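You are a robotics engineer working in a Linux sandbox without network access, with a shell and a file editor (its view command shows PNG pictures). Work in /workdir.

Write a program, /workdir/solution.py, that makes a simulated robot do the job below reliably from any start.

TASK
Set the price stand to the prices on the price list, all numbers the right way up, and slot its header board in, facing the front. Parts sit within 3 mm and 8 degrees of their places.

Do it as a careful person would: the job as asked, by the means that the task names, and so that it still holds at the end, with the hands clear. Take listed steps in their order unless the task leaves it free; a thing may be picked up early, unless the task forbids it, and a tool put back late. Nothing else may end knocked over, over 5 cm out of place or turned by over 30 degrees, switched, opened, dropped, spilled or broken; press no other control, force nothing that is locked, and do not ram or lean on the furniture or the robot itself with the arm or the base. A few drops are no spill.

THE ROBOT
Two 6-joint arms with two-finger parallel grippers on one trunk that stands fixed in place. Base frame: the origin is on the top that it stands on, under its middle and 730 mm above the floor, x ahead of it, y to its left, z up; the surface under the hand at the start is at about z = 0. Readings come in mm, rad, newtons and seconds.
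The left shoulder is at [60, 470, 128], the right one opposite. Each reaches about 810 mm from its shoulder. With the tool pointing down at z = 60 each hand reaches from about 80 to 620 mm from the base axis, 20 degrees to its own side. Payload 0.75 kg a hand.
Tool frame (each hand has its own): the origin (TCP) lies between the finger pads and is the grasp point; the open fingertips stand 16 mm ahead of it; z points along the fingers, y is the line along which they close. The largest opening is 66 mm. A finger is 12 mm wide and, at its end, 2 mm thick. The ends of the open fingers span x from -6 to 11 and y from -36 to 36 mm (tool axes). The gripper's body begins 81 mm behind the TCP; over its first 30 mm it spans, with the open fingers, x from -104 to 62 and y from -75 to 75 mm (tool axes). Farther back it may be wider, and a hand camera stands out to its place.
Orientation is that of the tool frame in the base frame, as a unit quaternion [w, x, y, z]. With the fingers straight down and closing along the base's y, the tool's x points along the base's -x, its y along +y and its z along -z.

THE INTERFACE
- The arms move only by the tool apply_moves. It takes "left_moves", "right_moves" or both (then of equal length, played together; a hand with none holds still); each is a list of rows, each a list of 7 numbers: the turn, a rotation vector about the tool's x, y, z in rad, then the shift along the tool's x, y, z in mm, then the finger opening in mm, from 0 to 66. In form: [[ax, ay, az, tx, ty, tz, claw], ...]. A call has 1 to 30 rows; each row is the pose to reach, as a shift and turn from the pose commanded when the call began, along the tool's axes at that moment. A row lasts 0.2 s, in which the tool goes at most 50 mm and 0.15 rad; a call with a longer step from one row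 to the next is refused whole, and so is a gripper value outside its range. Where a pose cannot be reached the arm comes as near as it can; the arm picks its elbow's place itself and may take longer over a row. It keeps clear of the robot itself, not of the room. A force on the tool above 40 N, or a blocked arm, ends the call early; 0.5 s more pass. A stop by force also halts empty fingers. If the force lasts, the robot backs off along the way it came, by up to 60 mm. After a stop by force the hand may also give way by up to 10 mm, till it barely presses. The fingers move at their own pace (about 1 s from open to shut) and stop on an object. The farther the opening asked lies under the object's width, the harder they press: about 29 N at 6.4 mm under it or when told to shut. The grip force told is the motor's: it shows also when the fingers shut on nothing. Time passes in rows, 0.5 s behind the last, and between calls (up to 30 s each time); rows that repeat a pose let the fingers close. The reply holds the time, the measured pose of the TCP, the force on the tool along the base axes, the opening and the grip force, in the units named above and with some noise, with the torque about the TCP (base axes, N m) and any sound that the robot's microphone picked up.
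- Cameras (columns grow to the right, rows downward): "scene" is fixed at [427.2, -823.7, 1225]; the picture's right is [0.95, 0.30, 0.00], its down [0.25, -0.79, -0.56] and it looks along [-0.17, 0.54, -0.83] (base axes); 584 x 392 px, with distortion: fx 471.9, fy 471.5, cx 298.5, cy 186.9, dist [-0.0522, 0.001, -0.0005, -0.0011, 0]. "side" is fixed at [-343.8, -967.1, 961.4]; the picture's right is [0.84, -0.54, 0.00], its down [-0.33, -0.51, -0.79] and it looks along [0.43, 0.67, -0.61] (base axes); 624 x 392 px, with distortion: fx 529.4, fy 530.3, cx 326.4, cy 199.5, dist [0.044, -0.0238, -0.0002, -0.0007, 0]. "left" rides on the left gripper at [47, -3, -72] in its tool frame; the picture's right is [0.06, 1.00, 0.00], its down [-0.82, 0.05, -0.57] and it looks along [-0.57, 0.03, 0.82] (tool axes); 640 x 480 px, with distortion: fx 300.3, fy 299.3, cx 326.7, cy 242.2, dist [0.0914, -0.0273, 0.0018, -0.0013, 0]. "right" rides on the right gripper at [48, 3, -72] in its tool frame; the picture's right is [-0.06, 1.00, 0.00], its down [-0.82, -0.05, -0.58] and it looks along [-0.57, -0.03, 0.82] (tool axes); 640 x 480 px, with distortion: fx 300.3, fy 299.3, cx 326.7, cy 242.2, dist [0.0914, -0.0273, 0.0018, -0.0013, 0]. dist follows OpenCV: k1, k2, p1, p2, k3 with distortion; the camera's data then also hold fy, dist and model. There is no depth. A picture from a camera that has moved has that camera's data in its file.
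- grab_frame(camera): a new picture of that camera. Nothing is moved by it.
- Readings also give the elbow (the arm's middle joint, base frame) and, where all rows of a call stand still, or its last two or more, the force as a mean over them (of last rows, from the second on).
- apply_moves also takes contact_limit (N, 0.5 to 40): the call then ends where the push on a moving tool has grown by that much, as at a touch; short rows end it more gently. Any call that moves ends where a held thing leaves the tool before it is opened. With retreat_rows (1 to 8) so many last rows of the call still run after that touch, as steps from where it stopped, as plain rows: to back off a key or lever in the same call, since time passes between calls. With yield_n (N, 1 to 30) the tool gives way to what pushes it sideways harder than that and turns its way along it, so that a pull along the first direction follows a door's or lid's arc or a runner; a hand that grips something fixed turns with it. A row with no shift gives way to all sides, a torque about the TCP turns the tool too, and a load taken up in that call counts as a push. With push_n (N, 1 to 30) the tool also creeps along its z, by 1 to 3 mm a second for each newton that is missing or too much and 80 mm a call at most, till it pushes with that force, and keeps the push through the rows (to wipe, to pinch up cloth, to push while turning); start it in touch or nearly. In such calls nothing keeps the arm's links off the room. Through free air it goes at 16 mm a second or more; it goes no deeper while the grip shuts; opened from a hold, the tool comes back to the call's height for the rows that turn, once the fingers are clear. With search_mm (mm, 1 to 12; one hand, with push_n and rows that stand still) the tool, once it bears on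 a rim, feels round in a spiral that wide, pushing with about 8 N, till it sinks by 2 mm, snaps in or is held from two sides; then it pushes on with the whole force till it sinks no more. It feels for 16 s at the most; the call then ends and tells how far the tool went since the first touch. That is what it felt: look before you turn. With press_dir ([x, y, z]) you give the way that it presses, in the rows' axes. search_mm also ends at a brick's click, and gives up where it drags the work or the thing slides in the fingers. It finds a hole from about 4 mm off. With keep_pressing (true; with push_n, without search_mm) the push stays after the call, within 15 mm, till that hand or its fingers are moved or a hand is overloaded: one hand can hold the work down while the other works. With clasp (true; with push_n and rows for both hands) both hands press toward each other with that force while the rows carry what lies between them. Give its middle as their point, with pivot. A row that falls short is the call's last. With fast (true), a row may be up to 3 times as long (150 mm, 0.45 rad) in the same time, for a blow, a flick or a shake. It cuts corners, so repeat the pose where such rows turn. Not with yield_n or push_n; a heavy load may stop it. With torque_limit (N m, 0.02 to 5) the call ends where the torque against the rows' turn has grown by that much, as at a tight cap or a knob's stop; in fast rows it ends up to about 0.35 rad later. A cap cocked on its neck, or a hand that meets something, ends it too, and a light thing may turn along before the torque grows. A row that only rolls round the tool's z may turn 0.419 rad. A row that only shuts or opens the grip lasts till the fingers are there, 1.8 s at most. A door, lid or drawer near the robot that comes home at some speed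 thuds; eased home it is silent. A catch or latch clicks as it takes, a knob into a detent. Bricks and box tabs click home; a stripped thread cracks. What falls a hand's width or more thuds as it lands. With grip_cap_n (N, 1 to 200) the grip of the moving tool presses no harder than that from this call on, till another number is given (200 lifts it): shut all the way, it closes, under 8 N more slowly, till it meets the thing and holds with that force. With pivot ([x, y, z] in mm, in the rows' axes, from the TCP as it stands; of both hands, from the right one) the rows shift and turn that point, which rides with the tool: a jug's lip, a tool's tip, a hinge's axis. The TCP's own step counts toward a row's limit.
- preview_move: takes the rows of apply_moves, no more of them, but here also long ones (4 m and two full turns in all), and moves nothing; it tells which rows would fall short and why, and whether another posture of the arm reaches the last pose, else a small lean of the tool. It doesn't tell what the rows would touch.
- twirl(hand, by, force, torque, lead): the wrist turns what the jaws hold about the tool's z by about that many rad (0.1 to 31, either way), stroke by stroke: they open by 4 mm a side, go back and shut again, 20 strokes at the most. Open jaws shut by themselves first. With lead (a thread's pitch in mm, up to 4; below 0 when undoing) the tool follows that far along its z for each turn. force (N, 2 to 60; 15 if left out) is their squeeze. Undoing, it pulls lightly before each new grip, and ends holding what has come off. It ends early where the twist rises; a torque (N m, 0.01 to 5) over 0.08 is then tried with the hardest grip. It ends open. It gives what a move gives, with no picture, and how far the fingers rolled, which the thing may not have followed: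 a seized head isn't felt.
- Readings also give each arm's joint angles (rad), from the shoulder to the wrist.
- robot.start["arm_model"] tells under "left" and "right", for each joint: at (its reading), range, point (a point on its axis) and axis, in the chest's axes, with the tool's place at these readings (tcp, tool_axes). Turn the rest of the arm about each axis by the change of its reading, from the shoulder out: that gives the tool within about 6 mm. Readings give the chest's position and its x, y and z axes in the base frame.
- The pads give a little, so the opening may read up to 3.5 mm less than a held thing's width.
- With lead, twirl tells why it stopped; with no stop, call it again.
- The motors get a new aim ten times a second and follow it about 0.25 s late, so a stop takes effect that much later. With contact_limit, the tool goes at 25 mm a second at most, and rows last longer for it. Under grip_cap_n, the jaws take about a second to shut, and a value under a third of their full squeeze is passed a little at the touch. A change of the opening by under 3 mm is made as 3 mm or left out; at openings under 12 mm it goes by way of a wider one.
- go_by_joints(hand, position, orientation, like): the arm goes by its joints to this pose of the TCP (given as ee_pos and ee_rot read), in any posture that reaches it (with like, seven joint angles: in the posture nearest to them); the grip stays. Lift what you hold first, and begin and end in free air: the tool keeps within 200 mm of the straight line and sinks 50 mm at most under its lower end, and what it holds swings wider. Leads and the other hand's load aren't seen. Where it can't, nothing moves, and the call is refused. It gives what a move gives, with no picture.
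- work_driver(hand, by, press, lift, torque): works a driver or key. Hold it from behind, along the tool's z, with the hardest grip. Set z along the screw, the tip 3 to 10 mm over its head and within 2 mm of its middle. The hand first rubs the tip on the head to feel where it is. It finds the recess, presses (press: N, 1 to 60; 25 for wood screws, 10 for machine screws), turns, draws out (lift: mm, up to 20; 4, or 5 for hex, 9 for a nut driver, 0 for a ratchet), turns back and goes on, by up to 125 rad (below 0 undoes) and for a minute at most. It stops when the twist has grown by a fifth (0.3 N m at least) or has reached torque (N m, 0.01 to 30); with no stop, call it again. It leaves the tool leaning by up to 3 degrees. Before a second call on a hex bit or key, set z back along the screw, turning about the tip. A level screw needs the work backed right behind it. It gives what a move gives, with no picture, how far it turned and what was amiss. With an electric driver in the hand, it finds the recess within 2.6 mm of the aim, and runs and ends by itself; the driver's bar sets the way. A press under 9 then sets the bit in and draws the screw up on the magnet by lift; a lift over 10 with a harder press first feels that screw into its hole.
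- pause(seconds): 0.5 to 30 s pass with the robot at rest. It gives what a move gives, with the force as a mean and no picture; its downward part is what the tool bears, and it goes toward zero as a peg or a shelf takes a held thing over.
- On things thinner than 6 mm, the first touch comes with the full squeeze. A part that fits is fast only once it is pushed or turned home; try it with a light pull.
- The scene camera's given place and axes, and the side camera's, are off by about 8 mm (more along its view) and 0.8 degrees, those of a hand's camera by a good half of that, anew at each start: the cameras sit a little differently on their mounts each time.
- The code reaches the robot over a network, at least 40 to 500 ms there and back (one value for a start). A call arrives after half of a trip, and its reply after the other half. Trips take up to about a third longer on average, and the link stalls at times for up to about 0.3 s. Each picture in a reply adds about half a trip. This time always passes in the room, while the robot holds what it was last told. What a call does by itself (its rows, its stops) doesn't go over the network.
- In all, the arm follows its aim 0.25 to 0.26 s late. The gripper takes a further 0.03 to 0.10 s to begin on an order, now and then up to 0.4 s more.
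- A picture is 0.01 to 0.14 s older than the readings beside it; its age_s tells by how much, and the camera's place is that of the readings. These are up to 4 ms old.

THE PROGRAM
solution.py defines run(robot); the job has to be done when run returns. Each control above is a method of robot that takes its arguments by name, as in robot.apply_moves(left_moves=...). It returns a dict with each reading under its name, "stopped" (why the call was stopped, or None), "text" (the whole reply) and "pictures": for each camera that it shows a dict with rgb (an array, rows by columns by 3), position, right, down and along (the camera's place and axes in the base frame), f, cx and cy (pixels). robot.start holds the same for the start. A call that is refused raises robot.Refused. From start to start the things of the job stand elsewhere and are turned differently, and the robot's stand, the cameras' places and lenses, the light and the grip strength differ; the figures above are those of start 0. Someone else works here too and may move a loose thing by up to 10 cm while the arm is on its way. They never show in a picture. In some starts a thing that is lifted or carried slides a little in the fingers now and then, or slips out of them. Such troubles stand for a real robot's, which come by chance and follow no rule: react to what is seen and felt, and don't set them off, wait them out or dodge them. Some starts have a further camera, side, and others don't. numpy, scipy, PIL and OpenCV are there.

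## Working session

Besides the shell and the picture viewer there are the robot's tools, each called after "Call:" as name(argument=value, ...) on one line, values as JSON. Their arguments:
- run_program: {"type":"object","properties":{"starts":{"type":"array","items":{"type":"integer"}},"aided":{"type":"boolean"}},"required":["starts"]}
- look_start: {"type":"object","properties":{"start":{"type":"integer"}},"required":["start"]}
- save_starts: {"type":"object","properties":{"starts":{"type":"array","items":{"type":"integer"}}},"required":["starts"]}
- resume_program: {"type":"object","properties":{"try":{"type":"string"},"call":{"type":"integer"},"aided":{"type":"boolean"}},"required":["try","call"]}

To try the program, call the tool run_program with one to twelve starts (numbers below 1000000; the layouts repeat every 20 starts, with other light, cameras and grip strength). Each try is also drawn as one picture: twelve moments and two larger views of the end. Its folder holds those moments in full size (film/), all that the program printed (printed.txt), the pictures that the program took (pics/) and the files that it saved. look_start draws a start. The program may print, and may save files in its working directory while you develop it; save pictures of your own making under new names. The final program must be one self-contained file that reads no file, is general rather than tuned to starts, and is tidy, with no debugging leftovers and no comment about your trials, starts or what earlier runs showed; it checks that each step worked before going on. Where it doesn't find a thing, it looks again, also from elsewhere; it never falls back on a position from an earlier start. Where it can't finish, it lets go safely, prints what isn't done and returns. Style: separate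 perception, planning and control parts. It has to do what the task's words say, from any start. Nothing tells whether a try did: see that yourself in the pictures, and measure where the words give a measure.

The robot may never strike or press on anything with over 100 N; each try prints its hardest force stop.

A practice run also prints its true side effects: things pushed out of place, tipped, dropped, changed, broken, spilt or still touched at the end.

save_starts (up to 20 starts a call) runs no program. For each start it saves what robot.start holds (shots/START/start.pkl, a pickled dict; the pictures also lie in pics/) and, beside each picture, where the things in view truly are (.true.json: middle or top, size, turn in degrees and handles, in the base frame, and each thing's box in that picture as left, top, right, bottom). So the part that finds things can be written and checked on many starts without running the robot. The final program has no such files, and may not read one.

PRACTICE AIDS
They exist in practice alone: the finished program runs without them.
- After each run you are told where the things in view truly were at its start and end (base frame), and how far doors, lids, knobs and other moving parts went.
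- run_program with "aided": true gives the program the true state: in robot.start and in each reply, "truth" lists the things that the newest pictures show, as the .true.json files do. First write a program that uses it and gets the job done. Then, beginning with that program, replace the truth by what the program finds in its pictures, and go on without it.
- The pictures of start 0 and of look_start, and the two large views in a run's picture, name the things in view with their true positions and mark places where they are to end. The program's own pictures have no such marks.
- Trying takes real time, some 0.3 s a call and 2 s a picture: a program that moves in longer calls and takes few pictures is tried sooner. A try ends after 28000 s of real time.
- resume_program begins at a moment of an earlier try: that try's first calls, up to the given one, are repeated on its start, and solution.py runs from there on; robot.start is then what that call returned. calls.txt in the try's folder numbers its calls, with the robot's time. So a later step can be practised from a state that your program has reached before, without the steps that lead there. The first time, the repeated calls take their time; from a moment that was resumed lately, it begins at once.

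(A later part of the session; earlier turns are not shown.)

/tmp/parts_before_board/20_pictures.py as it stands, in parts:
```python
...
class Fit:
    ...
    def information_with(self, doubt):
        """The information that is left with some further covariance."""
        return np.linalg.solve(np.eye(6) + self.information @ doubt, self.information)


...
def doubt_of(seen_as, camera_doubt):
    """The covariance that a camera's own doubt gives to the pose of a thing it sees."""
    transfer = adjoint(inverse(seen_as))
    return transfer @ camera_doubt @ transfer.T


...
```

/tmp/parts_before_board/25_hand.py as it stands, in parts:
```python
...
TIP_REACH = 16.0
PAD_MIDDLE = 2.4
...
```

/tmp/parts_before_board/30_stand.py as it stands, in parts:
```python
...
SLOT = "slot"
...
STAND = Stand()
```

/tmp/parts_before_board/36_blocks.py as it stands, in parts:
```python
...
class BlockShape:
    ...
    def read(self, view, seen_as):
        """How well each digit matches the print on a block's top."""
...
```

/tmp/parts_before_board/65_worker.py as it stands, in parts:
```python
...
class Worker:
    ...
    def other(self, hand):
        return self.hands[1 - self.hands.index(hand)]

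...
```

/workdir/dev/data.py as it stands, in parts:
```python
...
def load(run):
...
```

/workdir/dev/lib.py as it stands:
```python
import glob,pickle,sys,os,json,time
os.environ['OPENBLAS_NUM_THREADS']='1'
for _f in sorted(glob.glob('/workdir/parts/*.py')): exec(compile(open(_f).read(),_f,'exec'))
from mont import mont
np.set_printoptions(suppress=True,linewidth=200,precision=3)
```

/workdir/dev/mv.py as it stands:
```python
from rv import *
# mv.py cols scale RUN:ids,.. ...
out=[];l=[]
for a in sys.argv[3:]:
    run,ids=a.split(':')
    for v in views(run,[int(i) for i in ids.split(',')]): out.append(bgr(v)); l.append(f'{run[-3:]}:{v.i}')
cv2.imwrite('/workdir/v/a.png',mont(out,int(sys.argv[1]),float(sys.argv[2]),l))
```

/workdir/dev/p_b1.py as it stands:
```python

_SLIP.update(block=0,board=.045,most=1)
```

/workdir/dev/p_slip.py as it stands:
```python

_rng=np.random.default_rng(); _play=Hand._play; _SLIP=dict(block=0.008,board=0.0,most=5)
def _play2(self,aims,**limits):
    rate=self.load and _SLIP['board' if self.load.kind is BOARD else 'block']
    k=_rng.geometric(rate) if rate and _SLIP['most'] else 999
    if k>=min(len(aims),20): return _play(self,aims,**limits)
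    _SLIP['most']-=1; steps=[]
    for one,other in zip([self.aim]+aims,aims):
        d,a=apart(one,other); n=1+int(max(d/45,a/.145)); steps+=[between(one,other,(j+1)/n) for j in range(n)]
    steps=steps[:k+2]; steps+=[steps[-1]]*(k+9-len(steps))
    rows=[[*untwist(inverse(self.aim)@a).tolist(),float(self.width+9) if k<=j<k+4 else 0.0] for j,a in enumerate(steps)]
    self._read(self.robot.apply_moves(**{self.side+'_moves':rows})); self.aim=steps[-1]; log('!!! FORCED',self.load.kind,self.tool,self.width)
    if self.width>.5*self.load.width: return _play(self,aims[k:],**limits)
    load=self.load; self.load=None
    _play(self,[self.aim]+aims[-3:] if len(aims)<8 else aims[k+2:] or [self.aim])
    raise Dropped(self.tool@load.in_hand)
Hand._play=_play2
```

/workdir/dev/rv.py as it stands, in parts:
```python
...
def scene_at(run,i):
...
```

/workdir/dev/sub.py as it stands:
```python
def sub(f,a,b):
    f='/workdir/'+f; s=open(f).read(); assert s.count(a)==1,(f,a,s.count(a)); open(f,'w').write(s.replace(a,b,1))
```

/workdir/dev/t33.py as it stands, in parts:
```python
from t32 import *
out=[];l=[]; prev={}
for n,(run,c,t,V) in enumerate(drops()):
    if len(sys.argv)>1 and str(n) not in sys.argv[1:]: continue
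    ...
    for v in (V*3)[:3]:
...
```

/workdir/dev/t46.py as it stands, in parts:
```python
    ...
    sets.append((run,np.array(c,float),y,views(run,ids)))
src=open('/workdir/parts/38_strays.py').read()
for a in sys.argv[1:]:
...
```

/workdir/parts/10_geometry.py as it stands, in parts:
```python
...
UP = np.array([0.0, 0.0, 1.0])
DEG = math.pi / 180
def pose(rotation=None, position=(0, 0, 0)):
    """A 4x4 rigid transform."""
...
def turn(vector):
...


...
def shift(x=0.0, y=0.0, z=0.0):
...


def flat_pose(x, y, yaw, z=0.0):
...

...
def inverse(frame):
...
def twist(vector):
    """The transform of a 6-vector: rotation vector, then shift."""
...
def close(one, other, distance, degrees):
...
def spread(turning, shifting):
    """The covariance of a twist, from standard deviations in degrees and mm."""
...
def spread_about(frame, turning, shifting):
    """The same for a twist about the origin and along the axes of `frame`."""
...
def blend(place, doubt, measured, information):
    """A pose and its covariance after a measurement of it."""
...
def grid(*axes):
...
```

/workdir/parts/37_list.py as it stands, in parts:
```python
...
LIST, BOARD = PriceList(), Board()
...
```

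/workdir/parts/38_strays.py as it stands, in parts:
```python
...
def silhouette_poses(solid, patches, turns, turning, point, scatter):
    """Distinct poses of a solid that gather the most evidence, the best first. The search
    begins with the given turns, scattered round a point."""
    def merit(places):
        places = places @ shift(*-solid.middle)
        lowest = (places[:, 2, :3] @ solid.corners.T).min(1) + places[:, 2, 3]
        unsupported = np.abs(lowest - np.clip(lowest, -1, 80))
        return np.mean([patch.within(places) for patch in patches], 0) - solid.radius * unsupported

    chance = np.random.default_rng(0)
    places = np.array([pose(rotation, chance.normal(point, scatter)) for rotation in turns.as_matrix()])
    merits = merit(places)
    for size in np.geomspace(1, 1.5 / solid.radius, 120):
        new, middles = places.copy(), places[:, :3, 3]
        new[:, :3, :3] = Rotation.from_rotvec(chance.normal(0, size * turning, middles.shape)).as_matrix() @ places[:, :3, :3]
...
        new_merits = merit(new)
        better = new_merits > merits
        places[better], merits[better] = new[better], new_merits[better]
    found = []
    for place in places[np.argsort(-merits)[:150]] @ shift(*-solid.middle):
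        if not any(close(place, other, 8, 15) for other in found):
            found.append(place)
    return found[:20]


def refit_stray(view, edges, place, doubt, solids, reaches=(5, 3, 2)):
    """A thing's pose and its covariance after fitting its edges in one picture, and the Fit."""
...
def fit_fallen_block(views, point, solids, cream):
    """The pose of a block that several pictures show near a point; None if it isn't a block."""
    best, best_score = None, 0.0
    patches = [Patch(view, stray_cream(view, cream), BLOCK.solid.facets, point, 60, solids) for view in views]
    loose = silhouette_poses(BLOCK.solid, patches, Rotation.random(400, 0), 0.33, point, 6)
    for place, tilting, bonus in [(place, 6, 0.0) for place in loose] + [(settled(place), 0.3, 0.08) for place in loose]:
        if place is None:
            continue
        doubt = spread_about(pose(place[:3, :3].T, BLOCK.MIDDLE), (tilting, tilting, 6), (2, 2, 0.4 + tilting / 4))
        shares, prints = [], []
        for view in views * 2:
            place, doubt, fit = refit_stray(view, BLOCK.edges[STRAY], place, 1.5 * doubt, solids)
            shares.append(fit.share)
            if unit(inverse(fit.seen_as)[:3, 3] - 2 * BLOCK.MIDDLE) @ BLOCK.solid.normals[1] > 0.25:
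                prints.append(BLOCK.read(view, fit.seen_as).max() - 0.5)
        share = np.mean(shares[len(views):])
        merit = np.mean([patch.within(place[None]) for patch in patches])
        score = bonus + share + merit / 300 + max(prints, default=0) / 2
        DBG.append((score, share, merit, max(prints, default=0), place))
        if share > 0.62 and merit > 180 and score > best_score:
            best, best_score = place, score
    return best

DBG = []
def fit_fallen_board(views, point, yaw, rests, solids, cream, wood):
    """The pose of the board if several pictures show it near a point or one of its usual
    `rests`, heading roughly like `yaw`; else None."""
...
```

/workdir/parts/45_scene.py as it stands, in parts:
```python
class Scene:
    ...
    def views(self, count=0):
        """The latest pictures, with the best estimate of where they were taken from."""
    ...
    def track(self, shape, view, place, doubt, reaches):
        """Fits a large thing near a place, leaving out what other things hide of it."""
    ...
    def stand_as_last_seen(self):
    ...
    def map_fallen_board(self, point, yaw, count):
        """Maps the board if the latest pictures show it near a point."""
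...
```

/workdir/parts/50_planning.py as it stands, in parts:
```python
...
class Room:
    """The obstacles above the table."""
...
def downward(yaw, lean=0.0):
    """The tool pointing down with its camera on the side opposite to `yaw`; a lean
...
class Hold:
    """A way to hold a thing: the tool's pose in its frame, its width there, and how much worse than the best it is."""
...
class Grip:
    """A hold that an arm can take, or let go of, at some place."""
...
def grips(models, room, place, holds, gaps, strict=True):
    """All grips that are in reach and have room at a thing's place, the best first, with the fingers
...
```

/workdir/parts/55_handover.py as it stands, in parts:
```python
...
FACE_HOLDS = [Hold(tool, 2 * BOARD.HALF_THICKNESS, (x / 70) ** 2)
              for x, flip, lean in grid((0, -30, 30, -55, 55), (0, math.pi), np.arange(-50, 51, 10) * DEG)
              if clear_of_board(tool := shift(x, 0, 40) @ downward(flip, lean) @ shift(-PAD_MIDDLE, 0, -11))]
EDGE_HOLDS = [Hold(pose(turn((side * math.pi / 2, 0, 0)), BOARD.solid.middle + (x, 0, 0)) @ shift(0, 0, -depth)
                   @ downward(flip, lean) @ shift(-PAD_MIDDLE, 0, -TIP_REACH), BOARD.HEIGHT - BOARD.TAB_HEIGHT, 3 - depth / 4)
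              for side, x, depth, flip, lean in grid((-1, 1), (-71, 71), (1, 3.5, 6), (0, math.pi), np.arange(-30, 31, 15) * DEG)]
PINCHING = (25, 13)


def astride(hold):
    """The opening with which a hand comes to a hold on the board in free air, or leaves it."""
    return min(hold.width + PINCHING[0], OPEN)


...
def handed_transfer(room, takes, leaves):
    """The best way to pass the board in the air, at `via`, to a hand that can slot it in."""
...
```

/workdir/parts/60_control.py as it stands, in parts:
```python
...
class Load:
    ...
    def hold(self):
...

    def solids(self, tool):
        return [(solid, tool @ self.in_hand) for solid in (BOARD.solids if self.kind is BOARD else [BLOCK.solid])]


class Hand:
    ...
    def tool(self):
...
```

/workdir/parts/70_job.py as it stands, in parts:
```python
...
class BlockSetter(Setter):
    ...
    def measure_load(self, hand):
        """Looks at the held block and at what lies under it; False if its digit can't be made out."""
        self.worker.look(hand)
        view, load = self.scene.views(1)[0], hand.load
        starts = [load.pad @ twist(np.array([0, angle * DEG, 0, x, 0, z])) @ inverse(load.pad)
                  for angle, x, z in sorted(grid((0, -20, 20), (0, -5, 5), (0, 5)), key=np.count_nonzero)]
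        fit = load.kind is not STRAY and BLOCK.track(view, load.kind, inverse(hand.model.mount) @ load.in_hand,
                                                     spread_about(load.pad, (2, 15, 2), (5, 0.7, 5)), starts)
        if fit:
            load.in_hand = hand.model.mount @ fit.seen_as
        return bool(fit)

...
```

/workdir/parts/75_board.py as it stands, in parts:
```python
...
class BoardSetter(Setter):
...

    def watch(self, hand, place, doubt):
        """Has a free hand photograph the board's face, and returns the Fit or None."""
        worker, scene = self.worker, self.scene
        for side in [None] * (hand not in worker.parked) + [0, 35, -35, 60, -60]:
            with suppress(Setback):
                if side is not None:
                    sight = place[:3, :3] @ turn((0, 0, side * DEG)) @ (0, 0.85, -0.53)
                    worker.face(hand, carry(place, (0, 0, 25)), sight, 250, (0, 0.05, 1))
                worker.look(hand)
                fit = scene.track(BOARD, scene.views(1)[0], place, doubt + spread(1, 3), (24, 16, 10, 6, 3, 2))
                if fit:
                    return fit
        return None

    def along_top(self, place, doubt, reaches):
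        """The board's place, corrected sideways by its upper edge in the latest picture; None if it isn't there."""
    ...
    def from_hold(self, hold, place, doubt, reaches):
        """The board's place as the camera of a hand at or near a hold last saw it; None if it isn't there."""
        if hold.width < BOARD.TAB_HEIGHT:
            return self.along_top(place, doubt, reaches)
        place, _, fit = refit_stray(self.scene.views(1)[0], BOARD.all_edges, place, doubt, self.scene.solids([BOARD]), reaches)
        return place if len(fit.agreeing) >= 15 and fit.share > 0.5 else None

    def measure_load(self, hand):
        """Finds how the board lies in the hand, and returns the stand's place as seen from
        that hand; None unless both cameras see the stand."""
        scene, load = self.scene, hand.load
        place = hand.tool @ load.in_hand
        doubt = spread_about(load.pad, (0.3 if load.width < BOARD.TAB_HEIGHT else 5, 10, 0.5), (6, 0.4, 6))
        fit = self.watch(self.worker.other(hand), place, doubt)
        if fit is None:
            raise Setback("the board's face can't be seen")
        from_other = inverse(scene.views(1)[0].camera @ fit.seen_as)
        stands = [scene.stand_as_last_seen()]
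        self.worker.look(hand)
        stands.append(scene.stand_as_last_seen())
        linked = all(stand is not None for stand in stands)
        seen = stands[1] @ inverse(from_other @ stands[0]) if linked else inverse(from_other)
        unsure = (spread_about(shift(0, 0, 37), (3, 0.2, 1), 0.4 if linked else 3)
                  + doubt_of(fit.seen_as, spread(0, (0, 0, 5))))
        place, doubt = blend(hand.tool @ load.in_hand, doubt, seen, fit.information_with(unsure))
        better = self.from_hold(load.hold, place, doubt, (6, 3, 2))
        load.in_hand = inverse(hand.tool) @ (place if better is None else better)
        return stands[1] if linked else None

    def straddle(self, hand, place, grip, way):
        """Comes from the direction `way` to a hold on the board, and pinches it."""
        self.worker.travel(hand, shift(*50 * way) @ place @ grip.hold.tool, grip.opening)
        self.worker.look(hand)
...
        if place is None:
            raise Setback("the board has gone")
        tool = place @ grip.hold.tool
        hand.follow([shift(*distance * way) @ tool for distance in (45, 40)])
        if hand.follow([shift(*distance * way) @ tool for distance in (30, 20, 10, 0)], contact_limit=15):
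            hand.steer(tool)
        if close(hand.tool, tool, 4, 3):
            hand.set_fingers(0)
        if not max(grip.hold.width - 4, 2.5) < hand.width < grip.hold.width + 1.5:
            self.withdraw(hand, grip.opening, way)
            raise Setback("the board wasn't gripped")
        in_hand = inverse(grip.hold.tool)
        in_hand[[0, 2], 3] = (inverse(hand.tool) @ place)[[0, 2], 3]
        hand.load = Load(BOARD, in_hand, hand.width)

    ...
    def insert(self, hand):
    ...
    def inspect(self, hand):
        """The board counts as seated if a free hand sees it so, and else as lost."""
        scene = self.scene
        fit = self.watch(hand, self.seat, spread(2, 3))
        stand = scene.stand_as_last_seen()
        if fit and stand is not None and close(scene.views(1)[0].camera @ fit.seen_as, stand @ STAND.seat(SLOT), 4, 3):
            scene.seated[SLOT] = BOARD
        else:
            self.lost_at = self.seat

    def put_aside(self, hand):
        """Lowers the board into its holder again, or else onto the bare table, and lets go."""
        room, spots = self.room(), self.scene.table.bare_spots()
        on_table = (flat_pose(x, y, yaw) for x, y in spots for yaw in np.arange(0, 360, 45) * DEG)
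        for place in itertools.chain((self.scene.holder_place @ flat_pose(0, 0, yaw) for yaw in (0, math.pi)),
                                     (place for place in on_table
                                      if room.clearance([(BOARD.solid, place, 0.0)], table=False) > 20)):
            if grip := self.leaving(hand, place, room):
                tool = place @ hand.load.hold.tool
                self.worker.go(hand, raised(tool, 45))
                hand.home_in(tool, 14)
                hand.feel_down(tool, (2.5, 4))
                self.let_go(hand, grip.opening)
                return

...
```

```bash
cd /workdir && cat > /tmp/e7.py <<'P'
import sys; sys.path.insert(0,'dev')
from sub import sub
sub('parts/38_strays.py',"        new[:, :3, 3] = chance.normal(middles + (middles[merits.argmax()] - middles) * 0.4 * size, size * scatter / 3)",
"""        toward_best = (middles[merits.argmax()] - middles) * 2.4 / scatter
        new[:, :3, 3] += size * chance.normal(toward_best, scatter / 3)""")
sub('parts/60_control.py','''    def solids(self, tool):
        return [(solid, tool @ self.in_hand)''','''    def slides(self, degrees, distance):
        """Ways in which it may have slid between the fingers, in its own frame, the simplest first."""
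        return [self.pad @ twist(np.array([0, angle * DEG, 0, x, 0, z])) @ inverse(self.pad) for angle, x, z in
                sorted(grid((0, -degrees, degrees), (0, -distance, distance), (0, distance)), key=np.count_nonzero)]

    def solids(self, tool):
        return [(solid, tool @ self.in_hand)''')
sub('parts/70_job.py','''        starts = [load.pad @ twist(np.array([0, angle * DEG, 0, x, 0, z])) @ inverse(load.pad)
                  for angle, x, z in sorted(grid((0, -20, 20), (0, -5, 5), (0, 5)), key=np.count_nonzero)]
''','')
sub('parts/70_job.py','(5, 0.7, 5)), starts)','(5, 0.7, 5)), load.slides(20, 5))')
f='parts/75_board.py'
sub(f,'''    def watch(self, hand, place, doubt):
        """Has a free hand photograph the board's face, and returns the Fit or None."""
        worker, scene = self.worker, self.scene
''','''    def watch(self, hand, places, doubt):
        """Has a free hand photograph the board's face near one of some places, and returns the Fit or None."""
        worker, scene, place = self.worker, self.scene, places[0]
''')
sub(f,'''                fit = scene.track(BOARD, scene.views(1)[0], place, doubt + spread(1, 3), (24, 16, 10, 6, 3, 2))
                if fit:
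                    return fit
''','''                for guess in places:
                    if fit := scene.track(BOARD, scene.views(1)[0], guess, doubt + spread(1, 3), (24, 16, 10, 6, 3, 2)):
                        return fit
''')
sub(f,'''        place = hand.tool @ load.in_hand
        doubt = spread_about(load.pad, (0.3 if load.width < BOARD.TAB_HEIGHT else 5, 10, 0.5), (6, 0.4, 6))
        fit = self.watch(self.worker.other(hand), place, doubt)
''','''        looseness = 1 if by_faces(load.hold) else 10
        doubt = spread_about(load.pad, (0.3 * looseness, 10, 0.5 * looseness), (6, 0.4 * looseness, 6))
        fit = self.watch(self.worker.other(hand), [hand.tool @ load.in_hand @ slide for slide in load.slides(18, 18)], doubt)
''')
sub(f,'''        if hold.width < BOARD.TAB_HEIGHT:
            return self.along_top(place, doubt, reaches)
        place, _, fit = refit_stray(self.scene.views(1)[0], BOARD.all_edges, place, doubt, self.scene.solids([BOARD]), reaches)
''','''        if by_faces(hold):
            return self.along_top(place, doubt, reaches)
        place, _, fit = refit_stray(self.scene.views(1)[0], BOARD.all_edges, place, doubt + spread_about(hold.tool, 3, 3),
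                                    self.scene.solids([BOARD]), (30, 20, 12, 6, 3, 2))
''')
sub(f,'''        place = self.from_hold(grip.hold, place, spread((0.5, 0.5, 3), (4, 5, 2)), (20, 12, 6, 3, 2))
''','''        sightings = (self.from_hold(grip.hold, place @ shift(0, aside), spread((0.5, 0.5, 3), (4, 5, 2)), (20, 12, 6, 3, 2))
                     for aside in (0, -10, 10))
        place = next((seen for seen in sightings if seen is not None), None)
''')
sub(f,'''        fit = self.watch(hand, self.seat, spread(2, 3))
        stand = scene.stand_as_last_seen()
        if fit and stand is not None and close(scene.views(1)[0].camera @ fit.seen_as, stand @ STAND.seat(SLOT), 4, 3):
            scene.seated[SLOT] = BOARD
        else:
            self.lost_at = self.seat
''','''        fit = self.watch(hand, [self.seat], spread(2, 3))
        stand = scene.stand_as_last_seen()
        if fit and stand is not None:
            seat, seen = stand @ STAND.seat(SLOT), scene.views(1)[0].camera @ fit.seen_as
            information = fit.information_with(doubt_of(fit.seen_as, spread(0, (0, 0, 5))))
            if close(seen, seat, 10, 6) and close(blend(seat, spread((0.5, 5, 0.3), (2, 0.4, 5)), seen, information)[0], seat, 2.5, 3):
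                scene.seated[SLOT] = BOARD
                return
        self.lost_at = self.seat
''')
sub('parts/55_handover.py','''def astride(hold):''','''def by_faces(hold):
    return hold.width < 4 * BOARD.HALF_THICKNESS


def astride(hold):''')
P
python3 /tmp/e7.py; cd dev; python3 t33.py | cut -c1-110
```

```text
0 ok 59 58 [-4.3 -1.5 -0.4] [  3.24   0.94 616.48   0.49] [  2.8    0.67 641.18   0.  ] rank 10 22 1.7s
1 ok 158 158 [-6.2 -1.4 -0.2] [  2.93   0.91 580.95   0.  ] [  2.5    0.6  546.01   0.  ] rank 21 23 1.7s
2 ok 40 41 [-4.5 -1.4  1. ] [  2.69   0.93 458.7    0.46] [  2.11   0.68 430.55   0.  ] rank 0 27 2.3s
3 ok 90 90 [-4.6 -1.  -0.2] [  3.16   0.75 658.59   0.28] [  2.79   0.65 619.14   0.  ] rank 11 21 2.0s
4 ok 53 53 [-3.8 -1.6  0.6] [  3.2    0.92 614.76   0.47] [  2.6    0.74 589.09  -0.22] rank 10 20 2.0s
5 ok 90 90 [-4.4 -1.8 -0. ] [  3.06   0.84 577.12   0.43] [  2.47   0.74 532.58  -0.24] rank 12 18 1.8s
6 ok 90 90 [-4.7 -1.6 -0.2] [  1.95   0.85 256.88   0.33] [  1.41   0.68 218.75   0.  ] rank 20 25 2.2s
7 ok 90 90 [-2.5  0.7 -0.1] [  3.07   0.95 596.13   0.1 ] [  2.76   0.81 560.15   0.  ] rank 20 28 2.3s
8 ok 90 90 [-2.9  1.4 -0.2] [  3.55   0.93 762.44   0.  ] [  2.95   0.74 668.47  -0.2 ] rank 11 22 1.8s
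9 ok 90 90 [-3.   0.8  0.5] [  3.03   0.86 627.6    0.  ] [  2.54   0.63 549.68   0.  ] rank 18 27 2.1s
10 ok 90 90 [-3.3  1.2  0.1] [  3.49   0.86 763.52   0.  ] [  2.95   0.69 706.05  -0.35] rank 13 20 1.8s
11 ok 90 90 [-3.   1.1 -0.3] [  2.29   0.74 439.03   0.  ] [  2.09   0.67 402.65   0.  ] rank 21 28 2.2s
12 ok 90 90 [-3.3  0.9 -0. ] [  2.68   0.85 478.34   0.31] [  2.3    0.73 448.55   0.  ] rank 18 28 2.2s
13 ok 90 90 [-2.3  1.  -0.2] [  2.98   0.92 534.11   0.4 ] [  2.5    0.84 474.56   0.  ] rank 11 21 1.9s
14 ok 0 0 [-3.   0.2 -0.5] [  3.     0.98 512.21   0.48] [  2.36   0.57 538.01   0.  ] rank 20 28 2.3s
15 ok 90 90 [-3.8  2.6 -0. ] [  3.44   0.86 693.38   0.39] [  2.91   0.75 622.79   0.  ] rank 7 14 1.6s
16 ok 90 90 [-3.6  2.5  0.1] [  2.81   0.79 624.88  -0.27] [  2.78   0.77 581.76   0.  ] rank 12 21 1.9s
17 ok 90 90 [-3.1  2.7 -0.6] [  3.32   0.86 648.38   0.43] [  2.66   0.51 621.02   0.  ] rank 9 12 1.6s
18 ok 90 90 [-2.9  1.9  0.1] [  3.24   0.88 615.36   0.45] [  2.5    0.75 550.94  -0.34] rank 10 20 1.8s
19 ok 0 0 [-3.6  3.7 -0.3] [  2.17   0.97 265.07   0.49] [  1.48   0.66 244.64   0.  ] rank 8 12 1.6s
20 ok 51 50 [-3.   3.1 -0.4] [  3.12   1.   570.72   0.44] [  2.33   0.64 507.08  -0.  ] rank 0 22 2.0s
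21 ok 90 90 [-3.5  2.7 -0.4] [  2.89   0.88 577.86   0.  ] [  2.38   0.5  541.49   0.  ] rank 24 26 2.3s
22 ok 90 90 [-3.6  3.  -0. ] [  3.     0.79 639.25   0.  ] [  2.68   0.66 581.85   0.  ] rank 17 31 2.4s
23 ok 90 90 [-0.2  0.  -0.4] [  3.38   0.88 726.58   0.  ] [  3.     0.68 674.05   0.  ] rank 13 25 2.0s
24 ok 90 90 [0.8 0.2 0. ] [  3.24   0.82 700.82   0.  ] [  2.71   0.58 615.22   0.  ] rank 11 21 1.9s
25 ok 90 90 [ 0.9 -0.1 -0.4] [  2.28   0.92 330.47   0.34] [  1.66   0.6  291.78   0.  ] rank 21 28 2.2s
26 ok 158 158 [-0.9 -1.9 -0. ] [  3.35   0.9  709.85   0.  ] [  2.76   0.64 671.93  -0.39] rank 12 22 1.8s
27 ok 89 90 [ 0.9 -1.8  0.5] [  2.66   0.85 492.15   0.33] [  2.32   0.71 459.58   0.  ] rank 0 31 2.4s
28 ok 90 90 [-0.7 -1.7  0.1] [  3.04   0.87 609.98   0.1 ] [  2.66   0.75 547.5    0.  ] rank 21 35 2.3s
29 ok 90 90 [ 1.3 -1.6  0.9] [  2.95   0.78 567.73   0.39] [  2.43   0.75 565.71  -0.42] rank 20 26 2.2s
```

```bash
cd /workdir && cat > /tmp/e8.py <<'P'
import sys; sys.path.insert(0,'dev')
from sub import sub
f='parts/75_board.py'
sub(f,'''        on_table = (flat_pose(x, y, yaw) for x, y in spots for yaw in np.arange(0, 360, 45) * DEG)
''','''        rests = [np.eye(4)] + [pose(turn((side * math.pi / 2, 0, 0)), 7 * UP) for side in (-1, 1)]
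        on_table = (flat_pose(x, y, yaw) @ rest for rest in rests for x, y in spots for yaw in np.arange(0, 360, 45) * DEG)
''')
f='parts/38_strays.py'
s=open(f).read()
open('dev/strays_dbg.txt','w').write(s)
s='\n'.join(l for l in s.split('\n') if 'DBG.append' not in l).replace('\nDBG = []\n','\n\n')
open(f,'w').write(s)
P
python3 /tmp/e8.py; grep -n DBG parts/*; sed -i 's/board=.045/board=.055/' dev/p_b1.py; ./build.sh dev/p_slip.py dev/p_resume.py dev/p_b1.py
```

```text
2923 lines
```

Call:
run_program(starts=[507,510,511,513,515,517], aided=true)

```text
start 507: the program ran to its end; ended at 190 s after 76 calls; force stops 0; side effects: none; picture: runs/024_start507/film.png
truly, at the start (base frame, mm): price stand middle [345.0, 5.0, 28.0], turned 171.0 degrees; number two block middle [177.0, -250.0, 16.0], turned -118.0 degrees; number seven block middle [285.0, -216.0, 16.0], turned 22.0 degrees; number zero block middle [300.0, -325.0, 16.0], turned -61.0 degrees; number three block middle [360.0, 276.0, 16.0], turned -87.0 degrees; number two block middle [156.0, 34.0, 16.0], turned 160.0 degrees; number zero block middle [172.0, -73.0, 16.0], turned 23.0 degrees; number eight block middle [351.0, 164.0, 16.0], turned -95.0 degrees; number six block middle [113.0, 81.0, 16.0], turned 40.0 degrees; number zero block middle [179.0, 296.0, 16.0], turned 42.0 degrees; number one block middle [240.0, -230.0, 16.0], turned 14.0 degrees; number zero block middle [347.0, 213.0, 16.0], turned 138.0 degrees; number eight block middle [193.0, -153.0, 16.0], turned -78.0 degrees; number zero block middle [330.0, -227.0, 16.0], turned -96.0 degrees; header board middle [422.0, -240.0, 39.0], turned -100.0 degrees; number four block middle [285.0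, 225.0, 16.0], turned -2.0 degrees
truly, at the end (base frame, mm): price stand middle [345.0, 5.0, 28.0], turned 171.0 degrees; number two block middle [177.0, -250.0, 16.0], turned -118.0 degrees; number seven block middle [285.0, -216.0, 16.0], turned 22.0 degrees; number zero block middle [300.0, -325.0, 16.0], turned -61.0 degrees; number three block middle [360.0, 276.0, 16.0], turned -87.0 degrees; number two block middle [156.0, 34.0, 16.0], turned 160.0 degrees; number zero block middle [172.0, -73.0, 16.0], turned 23.0 degrees; number eight block middle [351.0, 164.0, 16.0], turned -95.0 degrees; number six block middle [113.0, 81.0, 16.0], turned 40.0 degrees; number zero block middle [179.0, 296.0, 16.0], turned 42.0 degrees; number one block middle [240.0, -230.0, 16.0], turned 14.0 degrees; number zero block middle [347.0, 213.0, 16.0], turned 138.0 degrees; number eight block middle [193.0, -153.0, 16.0], turned -78.0 degrees; number zero block middle [330.0, -227.0, 16.0], turned -96.0 degrees; header board middle [330.0, -90.0, 75.0], turned 171.0 degrees; white bonbon middle [300.0, -411.0, 14.0], turned -81.0 degrees

start 510: the program ran to its end; ended at 331 s after 131 calls; force stops 0; side effects: none; picture: runs/024_start510/film.png
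truly, at the start (base frame, mm): price stand middle [315.0, -9.0, 28.0], turned -7.0 degrees; number two block middle [279.0, -344.0, 16.0], turned -106.0 degrees; number seven block middle [166.0, -197.0, 16.0], turned 2.0 degrees; number zero block middle [161.0, -255.0, 16.0], turned -91.0 degrees; number three block middle [401.0, 290.0, 16.0], turned -90.0 degrees; number two block middle [153.0, 109.0, 16.0], turned 145.0 degrees; number zero block middle [147.0, -90.0, 16.0], turned -29.0 degrees; number eight block middle [376.0, 180.0, 16.0], turned -71.0 degrees; number six block middle [175.0, 172.0, 16.0], turned 28.0 degrees; number zero block middle [107.0, 230.0, 16.0], turned -6.0 degrees; number one block middle [220.0, -178.0, 16.0], turned 23.0 degrees; number zero block middle [285.0, 153.0, 16.0], turned -179.0 degrees; number eight block middle [290.0, -186.0, 16.0], turned -128.0 degrees; number zero block middle [447.0, -167.0, 16.0], turned -126.0 degrees; header board middle [436.0, -282.0, 39.0], turned -86.0 degrees; number four block middle [285.0, 225.0, 16.0], turned -2.0 degrees
truly, at the end (base frame, mm): price stand middle [315.0, -9.0, 28.0], turned -7.0 degrees; number two block middle [279.0, -344.0, 16.0], turned -106.0 degrees; number seven block middle [166.0, -197.0, 16.0], turned 2.0 degrees; number zero block middle [161.0, -255.0, 16.0], turned -91.0 degrees; number three block middle [401.0, 290.0, 16.0], turned -90.0 degrees; number two block middle [153.0, 109.0, 16.0], turned 145.0 degrees; number zero block middle [147.0, -90.0, 16.0], turned -29.0 degrees; number eight block middle [376.0, 180.0, 16.0], turned -71.0 degrees; number six block middle [175.0, 172.0, 16.0], turned 28.0 degrees; number zero block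 middle [107.0, 230.0, 16.0], turned -6.0 degrees; number one block middle [220.0, -178.0, 16.0], turned 23.0 degrees; number zero block middle [285.0, 153.0, 16.0], turned -179.0 degrees; number eight block middle [290.0, -186.0, 16.0], turned -128.0 degrees; number zero block middle [447.0, -167.0, 16.0], turned -126.0 degrees; header board middle [327.0, 86.0, 75.0], turned -7.0 degrees; white bonbon middle [300.0, -411.0, 14.0], turned -81.0 degrees

start 511: the program ran to its end; ended at 287 s after 88 calls; force stops 0; side effects: none; picture: runs/024_start511/film.png
truly, at the start (base frame, mm): price stand middle [343.0, 14.0, 28.0], turned 177.0 degrees; number two block middle [114.0, -214.0, 16.0], turned -84.0 degrees; number seven block middle [179.0, -185.0, 16.0], turned 47.0 degrees; number zero block middle [176.0, -259.0, 16.0], turned -96.0 degrees; number three block middle [418.0, 298.0, 16.0], turned -83.0 degrees; number two block middle [269.0, 172.0, 16.0], turned 159.0 degrees; number zero block middle [162.0, -71.0, 16.0], turned -28.0 degrees; number eight block middle [422.0, 191.0, 16.0], turned -70.0 degrees; number six block middle [144.0, 132.0, 16.0], turned 41.0 degrees; number zero block middle [136.0, 265.0, 16.0], turned 35.0 degrees; number one block middle [98.0, -129.0, 16.0], turned -29.0 degrees; number zero block middle [314.0, 166.0, 16.0], turned 161.0 degrees; number eight block middle [233.0, -192.0, 16.0], turned -100.0 degrees; number zero block middle [262.0, -146.0, 16.0], turned -120.0 degrees; header board middle [417.0, -251.0, 39.0], turned -82.0 degrees; number nine block middle [345.0, -165.0, 16.0], turned -89.0 degrees
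truly, at the end (base frame, mm): price stand middle [343.0, 14.0, 28.0], turned 177.0 degrees; number two block middle [114.0, -214.0, 16.0], turned -84.0 degrees; number seven block middle [179.0, -185.0, 16.0], turned 47.0 degrees; number zero block middle [176.0, -259.0, 16.0], turned -96.0 degrees; number three block middle [418.0, 298.0, 16.0], turned -83.0 degrees; number two block middle [269.0, 172.0, 16.0], turned 159.0 degrees; number zero block middle [162.0, -71.0, 16.0], turned -28.0 degrees; number eight block middle [422.0, 191.0, 16.0], turned -70.0 degrees; number six block middle [144.0, 132.0, 16.0], turned 41.0 degrees; number zero block middle [136.0, 265.0, 16.0], turned 35.0 degrees; number one block middle [98.0, -129.0, 16.0], turned -29.0 degrees; number zero block middle [314.0, 166.0, 16.0], turned 161.0 degrees; number eight block middle [233.0, -192.0, 16.0], turned -100.0 degrees; number zero block middle [262.0, -146.0, 16.0], turned -120.0 degrees; header board middle [452.0, -208.0, 15.0], turned -79.0 degrees; white bonbon middle [300.0, -411.0, 14.0], turned -81.0 degrees
stuck the board or its slot is out of reach

start 513: the program ran to its end; ended at 240 s after 77 calls; force stops 0; side effects: none; picture: runs/024_start513/film.png
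truly, at the start (base frame, mm): price stand middle [344.0, 3.0, 28.0], turned -77.0 degrees; number two block middle [111.0, -152.0, 16.0], turned -90.0 degrees; number seven block middle [292.0, -241.0, 16.0], turned -12.0 degrees; number zero block middle [173.0, -241.0, 16.0], turned -71.0 degrees; number three block middle [369.0, 295.0, 16.0], turned -97.0 degrees; number two block middle [270.0, 175.0, 16.0], turned 152.0 degrees; number zero block middle [153.0, -113.0, 16.0], turned -10.0 degrees; number eight block middle [348.0, 172.0, 16.0], turned -51.0 degrees; number six block middle [205.0, 171.0, 16.0], turned 36.0 degrees; number zero block middle [296.0, 305.0, 16.0], turned -27.0 degrees; number one block middle [125.0, -204.0, 16.0], turned -13.0 degrees; number zero block middle [391.0, 219.0, 16.0], turned 174.0 degrees; number eight block middle [210.0, -181.0, 16.0], turned -111.0 degrees; number zero block middle [381.0, -220.0, 16.0], turned -106.0 degrees; header board middle [435.0, -257.0, 39.0], turned -90.0 degrees; number nine block middle [345.0, -165.0, 16.0], turned -89.0 degrees
truly, at the end (base frame, mm): price stand middle [344.0, 3.0, 28.0], turned -77.0 degrees; number two block middle [111.0, -152.0, 16.0], turned -90.0 degrees; number seven block middle [292.0, -241.0, 16.0], turned -12.0 degrees; number zero block middle [173.0, -241.0, 16.0], turned -71.0 degrees; number three block middle [369.0, 295.0, 16.0], turned -97.0 degrees; number two block middle [270.0, 175.0, 16.0], turned 152.0 degrees; number zero block middle [153.0, -113.0, 16.0], turned -10.0 degrees; number eight block middle [348.0, 172.0, 16.0], turned -51.0 degrees; number six block middle [205.0, 171.0, 16.0], turned 36.0 degrees; number zero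 block middle [296.0, 305.0, 16.0], turned -27.0 degrees; number one block middle [125.0, -204.0, 16.0], turned -13.0 degrees; number zero block middle [391.0, 219.0, 16.0], turned 174.0 degrees; number eight block middle [210.0, -181.0, 16.0], turned -111.0 degrees; number zero block middle [381.0, -220.0, 16.0], turned -106.0 degrees; header board middle [477.0, -185.0, 14.0], turned -86.0 degrees; white bonbon middle [300.0, -411.0, 14.0], turned -81.0 degrees
stuck the board or its slot is out of reach

start 515: the program ran to its end; ended at 183 s after 62 calls; force stops 0; side effects: none; picture: runs/024_start515/film.png
truly, at the start (base frame, mm): price stand middle [264.0, -6.0, 28.0], turned -78.0 degrees; number two block middle [354.0, -312.0, 16.0], turned -66.0 degrees; number seven block middle [277.0, -230.0, 16.0], turned -14.0 degrees; number zero block middle [190.0, -270.0, 16.0], turned -103.0 degrees; number three block middle [390.0, 175.0, 16.0], turned -61.0 degrees; number two block middle [271.0, 158.0, 16.0], turned 174.0 degrees; number zero block middle [242.0, -178.0, 16.0], turned 0.0 degrees; number eight block middle [435.0, 130.0, 16.0], turned -62.0 degrees; number six block middle [169.0, 178.0, 16.0], turned 14.0 degrees; number zero block middle [285.0, 318.0, 16.0], turned 35.0 degrees; number one block middle [191.0, -190.0, 16.0], turned 2.0 degrees; number zero block middle [323.0, 269.0, 16.0], turned 169.0 degrees; number eight block middle [298.0, -175.0, 16.0], turned -99.0 degrees; number zero block middle [351.0, -224.0, 16.0], turned -110.0 degrees; header board middle [458.0, -271.0, 39.0], turned -107.0 degrees; number four block middle [285.0, 225.0, 16.0], turned -2.0 degrees
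truly, at the end (base frame, mm): price stand middle [264.0, -6.0, 28.0], turned -78.0 degrees; number two block middle [354.0, -312.0, 16.0], turned -66.0 degrees; number seven block middle [277.0, -230.0, 16.0], turned -14.0 degrees; number zero block middle [190.0, -270.0, 16.0], turned -103.0 degrees; number three block middle [390.0, 175.0, 16.0], turned -61.0 degrees; number two block middle [271.0, 158.0, 16.0], turned 174.0 degrees; number zero block middle [242.0, -178.0, 16.0], turned 0.0 degrees; number eight block middle [435.0, 130.0, 16.0], turned -62.0 degrees; number six block middle [169.0, 178.0, 16.0], turned 14.0 degrees; number zero block middle [285.0, 318.0, 16.0], turned 35.0 degrees; number one block middle [191.0, -190.0, 16.0], turned 2.0 degrees; number zero block middle [323.0, 269.0, 16.0], turned 169.0 degrees; number eight block middle [298.0, -175.0, 16.0], turned -99.0 degrees; number zero block middle [329.0, -219.0, 16.0], turned -120.0 degrees; header board middle [406.0, -167.0, 3.0], turned -106.0 degrees; white bonbon middle [300.0, -411.0, 14.0], turned -81.0 degrees
stuck the board or its slot is out of reach

start 517: the program ran to its end; ended at 181 s after 74 calls; force stops 0; side effects: none; picture: runs/024_start517/film.png
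truly, at the start (base frame, mm): price stand middle [327.0, 6.0, 28.0], turned 169.0 degrees; number two block middle [138.0, -291.0, 16.0], turned -86.0 degrees; number seven block middle [148.0, -197.0, 16.0], turned 20.0 degrees; number zero block middle [276.0, -330.0, 16.0], turned -60.0 degrees; number three block middle [411.0, 216.0, 16.0], turned -50.0 degrees; number two block middle [292.0, 172.0, 16.0], turned 169.0 degrees; number zero block middle [285.0, -231.0, 16.0], turned -18.0 degrees; number eight block middle [364.0, 171.0, 16.0], turned -82.0 degrees; number six block middle [144.0, 110.0, 16.0], turned -14.0 degrees; number zero block middle [270.0, 280.0, 16.0], turned -21.0 degrees; number one block middle [140.0, -120.0, 16.0], turned 11.0 degrees; number zero block middle [361.0, 257.0, 16.0], turned 163.0 degrees; number eight block middle [264.0, -153.0, 16.0], turned -110.0 degrees; number zero block middle [370.0, -261.0, 16.0], turned -99.0 degrees; header board middle [426.0, -260.0, 39.0], turned -89.0 degrees; matcha bonbon middle [356.0, -411.0, 14.0], turned -90.0 degrees
truly, at the end (base frame, mm): price stand middle [327.0, 6.0, 28.0], turned 169.0 degrees; number two block middle [138.0, -291.0, 16.0], turned -86.0 degrees; number seven block middle [148.0, -197.0, 16.0], turned 20.0 degrees; number zero block middle [276.0, -330.0, 16.0], turned -60.0 degrees; number three block middle [411.0, 216.0, 16.0], turned -50.0 degrees; number two block middle [292.0, 172.0, 16.0], turned 169.0 degrees; number zero block middle [285.0, -231.0, 16.0], turned -18.0 degrees; number eight block middle [364.0, 171.0, 16.0], turned -82.0 degrees; number six block middle [144.0, 110.0, 16.0], turned -14.0 degrees; number zero block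 middle [270.0, 280.0, 16.0], turned -21.0 degrees; number one block middle [140.0, -120.0, 16.0], turned 11.0 degrees; number zero block middle [361.0, 257.0, 16.0], turned 163.0 degrees; number eight block middle [264.0, -153.0, 16.0], turned -110.0 degrees; number zero block middle [370.0, -261.0, 16.0], turned -99.0 degrees; header board middle [308.0, -88.0, 75.0], turned 169.0 degrees; white bonbon middle [300.0, -411.0, 14.0], turned -81.0 degrees
```

```bash
cd /workdir && for s in 507 510 511 513 515 517; do echo == $s; grep -E '!!!|STOPPED|map_fallen|< plan|< inspect' runs/024_start$s/log.txt | cut -c1-200 | uniq -c -f2 | head -12; done; cd dev; python3 mv.py 3 .6 024_start511:-1,-3 024_start513:-1,-3 024_start515:-1,-3
```

```text
== 507
      1  33   82.0   < plan [88 items] = T(G(R P(2.4,0.0,51.0 yaw180.0 tilt180.0) o30.0 c0.02) o30.0 c0.04 via None) 
      1  41  102.4   !!! FORCED header board P(422.4,-241.6,92.2 yaw79.7 tilt179.0) 0.00
      1  42  103.7   !!! Dropped P(423.2,-238.8,43.1 yaw-100.4 tilt1.0)
      1  50  123.6   < map_fallen_board [423.2, -238.8, 45.0] -1.75 4 = None P(423.5,-239.3,6.4 yaw-100.5 tilt0.4) [423.3, -239.4, 37.4] [([423.0, -239.0, 39.0], -100.0, 0)] cpu7.1
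      1  50  123.6   < plan [85 items] = T(G(R P(-2.4,0.0,51.0 yaw-0.0 tilt180.0) o30.0 c0.02) o30.0 c0.04 via None) 
      1  74  178.5   < inspect left = None 
== 510
      1  33   78.4   < plan [94 items] = T(G(R P(61.0,0.0,49.5 yaw180.0 tilt160.0) o30.0 c0.98) o30.0 c2.64 via P(330.0,0.0,130.0 yaw-90.0 tilt0.0)) cpu1.9
      1  42  101.3     !!! FORCED header board P(425.8,-313.9,99.7 yaw93.3 tilt161.1) 0.00
      1  43  105.4     !!! Dropped P(329.4,-0.8,127.5 yaw-89.8 tilt0.4)
      1  52  126.2   < map_fallen_board [329.4, -0.8, 45.0] -1.57 4 = None P(433.5,-275.6,11.6 yaw-85.4 tilt5.6) [433.1, -278.6, 42.4] [([433.0, -275.0, 44.0], -86.0, 5)] cpu6.2
      1  52  126.2   < plan [89 items] = T(G(R P(-62.6,0.0,48.3 yaw-0.0 tilt150.0) o30.0 c1.15) o30.0 c2.72 via P(260.0,-70.0,130.0 yaw90.0 tilt25.0)) cpu1.9
      1  54  140.7     !!! Setback the board has gone
      1  62  161.1   < map_fallen_board [433.5, -275.6, 45.0] -1.49 4 = None P(431.3,-274.4,12.0 yaw-85.9 tilt5.2) [431.2, -277.2, 42.8] [([433.0, -275.0, 44.0], -86.0, 5)] cpu6.5
      1  62  161.1   < plan [89 items] = T(G(R P(-60.2,0.0,50.0 yaw180.0 tilt140.0) o30.0 c1.67) o30.0 c2.94 via P(260.0,-70.0,130.0 yaw90.0 tilt25.0)) cpu2.1
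      1  70  191.0     !!! Setback the board wasn't gripped
      1  78  209.1   < map_fallen_board [431.3, -274.4, 45.0] -1.50 4 = None P(431.1,-274.5,12.3 yaw-85.7 tilt5.5) [431.1, -277.4, 43.1] [([433.0, -275.0, 44.0], -86.0, 5)] cpu6.5
      1  78  209.1   < plan [89 items] = T(G(R P(62.6,0.0,48.3 yaw180.0 tilt150.0) o30.0 c1.71) o30.0 c3.26 via P(330.0,-70.0,170.0 yaw-90.0 tilt25.0)) cpu2.3
      1 129  319.8   < inspect right = None 
== 511
      1  33   79.3   < plan [89 items] = T(G(R P(2.4,0.0,51.0 yaw180.0 tilt180.0) o30.0 c0.02) o30.0 c0.04 via None) 
      1  42  102.2   !!! FORCED header board P(408.2,-231.8,109.3 yaw128.1 tilt179.7) 0.00
      1  44  110.3   !!! Dropped P(335.9,-79.8,86.5 yaw176.9 tilt0.3)
      1  56  156.3   < map_fallen_board [335.9, -79.8, 45.0] 3.09 4 = None None False [([452.0, -208.0, 15.0], -79.0, 114)] cpu6.0
      1  65  187.5   < map_fallen_board [368.5, -148.0, 45.0] -2.49 4 = None None False [([452.0, -208.0, 15.0], -79.0, 114)] cpu6.7
      1  77  240.4   < map_fallen_board [335.9, -79.6, 45.0] 3.09 4 = None None False [([452.0, -208.0, 15.0], -79.0, 114)] cpu5.2
      1  86  270.2   < map_fallen_board [401.0, -216.3, 45.0] -1.78 4 = None P(422.2,-211.6,25.9 yaw-78.7 tilt115.1) [449.7, -206.1, 12.7] [([452.0, -208.0, 15.0], -79.0, 114)] cpu7.2
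      1  86  270.2     !!! Stuck the board or its slot is out of reach
== 513
      1  33   85.6   < plan [89 items] = T(G(R P(36.0,0.0,49.5 yaw180.0 tilt160.0) o30.0 c0.55) o30.0 c2.04 via None) 
      1  41  106.0   !!! FORCED header board P(435.0,-202.5,113.6 yaw94.6 tilt160.6) 0.00
      1  42  109.5   !!! Dropped P(436.2,23.5,85.0 yaw-77.8 tilt0.4)
      1  50  129.3   < map_fallen_board [436.2, 23.5, 45.0] -1.36 4 = None None False [([477.0, -185.0, 14.0], -86.0, 111)] cpu6.3
      1  59  163.8   < map_fallen_board [436.0, -89.3, 45.0] -1.44 4 = None None False [([477.0, -185.0, 14.0], -86.0, 111)] cpu6.4
      1  67  192.6   < map_fallen_board [436.6, 23.4, 45.0] -1.36 4 = None None False [([477.0, -185.0, 14.0], -86.0, 111)] cpu5.0
      1  76  226.3   < map_fallen_board [435.7, -202.1, 45.0] -1.53 4 = None P(446.5,-187.7,23.6 yaw-86.8 tilt112.7) [475.1, -186.2, 11.7] [([477.0, -185.0, 14.0], -86.0, 111)] cpu7.3
      1  76  226.3     !!! Stuck the board or its slot is out of reach
== 515
      1  33   84.5   < plan [81 items] = T(G(R P(34.3,0.0,50.4 yaw180.0 tilt170.0) o30.0 c0.30) o30.0 c0.71 via None) 
      1  42  108.0   !!! FORCED header board P(408.6,-171.3,119.7 yaw86.8 tilt170.0) 0.00
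      1  43  111.1   !!! Dropped P(358.8,14.8,84.9 yaw-77.3 tilt0.2)
      1  51  131.4   < map_fallen_board [358.8, 14.8, 45.0] -1.35 4 = None None False [([406.0, -167.0, 3.0], -106.0, 90)] cpu6.3
      1  60  165.7   < map_fallen_board [401.0, -98.4, 45.0] -1.56 4 = None P(438.0,-173.7,2.1 yaw-106.0 tilt88.0) [408.2, -165.1, 3.2] [([406.0, -167.0, 3.0], -106.0, 90)] cpu6.9
      1  60  165.7     !!! Stuck the board or its slot is out of reach
== 517
      1  33   80.5   < plan [88 items] = T(G(R P(2.4,0.0,51.0 yaw180.0 tilt180.0) o30.0 c0.03) o30.0 c0.05 via None) 
      1  40   98.7   !!! FORCED header board P(428.8,-262.4,91.8 yaw91.5 tilt179.1) 0.00
      1  41  100.1   !!! Dropped P(429.3,-260.5,42.9 yaw-88.5 tilt0.8)
      1  49  120.0   < map_fallen_board [429.3, -260.5, 45.0] -1.54 4 = None P(428.7,-260.6,6.7 yaw-89.0 tilt0.6) [428.4, -260.5, 37.7] [([425.0, -260.0, 39.0], -89.0, 0)] cpu6.6
      1  49  120.0   < plan [88 items] = T(G(R P(-2.4,0.0,51.0 yaw-0.0 tilt180.0) o30.0 c0.03) o30.0 c0.05 via None) 
      1  72  169.0   < inspect left = None 
```

View /workdir/v/a.png

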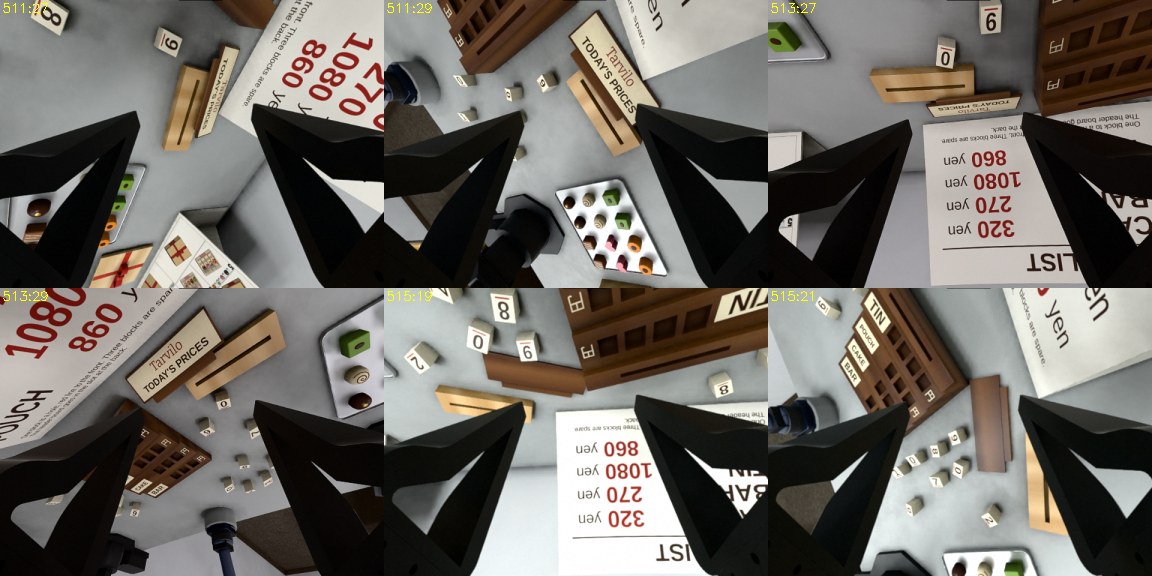

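```bash
cd /workdir && cat > /tmp/e9.py <<'P'
import sys; sys.path.insert(0,'dev')
from sub import sub
f='parts/55_handover.py'
s=open(f).read()
a=s.index('EDGE_HOLDS = '); b=s.index('PINCHING = ')
s=s[:a]+'''EDGE_HOLDS = [Hold(pose(turn((side * math.pi / 2 + roll, 0, 0)), BOARD.solid.middle + (x, 0, 0))
                   @ shift(0, 0, -depth - 25 * abs(math.sin(roll))) @ downward(flip, lean) @ shift(-PAD_MIDDLE, 0, -TIP_REACH),
                   50 * math.cos(roll) + 5 * abs(math.sin(roll)), 3 - depth / 4 + 2 * abs(roll))
              for side, roll, x, depth, flip, lean in grid((-1, 1), (0, -0.33, 0.33), (-71, 71), (1, 3.5, 6), (0, math.pi),
                                                           np.arange(-30, 31, 15) * DEG)]
'''+s[b:]
open(f,'w').write(s)
P
python3 /tmp/e9.py; cd dev; cat > t47.py <<'P'
from rv import *
for run,pt,y in (('024_start511',(401,-216,45),-1.78),('024_start513',(435,-202,45),-1.53),('024_start515',(401,-98,45),-1.56)):
    V=views(run,[-1,-2,-3,-4]); S,M,d=scene_at(run,V[-1].i); S.views=lambda c:V; S.map_fallen_board(np.array(pt,float),y,4)
    room=Room(S.solids([BOARD])); M=S.world.models; t=time.process_time()
    leaves=grips(M,room,S.stand@STAND.seat(SLOT),FACE_HOLDS+EDGE_HOLDS,PINCHING)
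    for strict in (True,False):
        takes=grips(M,room,S.board,FACE_HOLDS+EDGE_HOLDS,PINCHING+(7,)*(not strict),strict)
        anyhow = [Grip(model, hold, astride(hold), -hold.cost) for model in M for hold in FACE_HOLDS]
        h=handed_transfer(room,takes,leaves); h2=handed_transfer(room,takes,anyhow)
        print(run,strict,[sum(g.model is m for g in takes) for m in M],[sum(g.model is m for g in leaves) for m in M],h and h.cost,h2 and h2.cost,time.process_time()-t)
        for g in takes[:6]: print('   ',g.hold.tool[:3,3],g.hold.tool[:3,2],g.hold.tool[:3,0],round(g.cost,2))
P
python3 t47.py
```

```text
024_start511 True [0, 0] [83, 17] None None 0.23751991500000003
024_start511 False [0, 0] [83, 17] None None 0.4660105320000003
024_start513 True [0, 0] [22, 39] None None 0.18401875400000023
024_start513 False [0, 0] [22, 39] None None 0.3640928910000003
024_start515 True [0, 0] [43, 53] None None 0.2816831250000007
024_start515 False [0, 0] [43, 53] None None 0.5484116760000006
```

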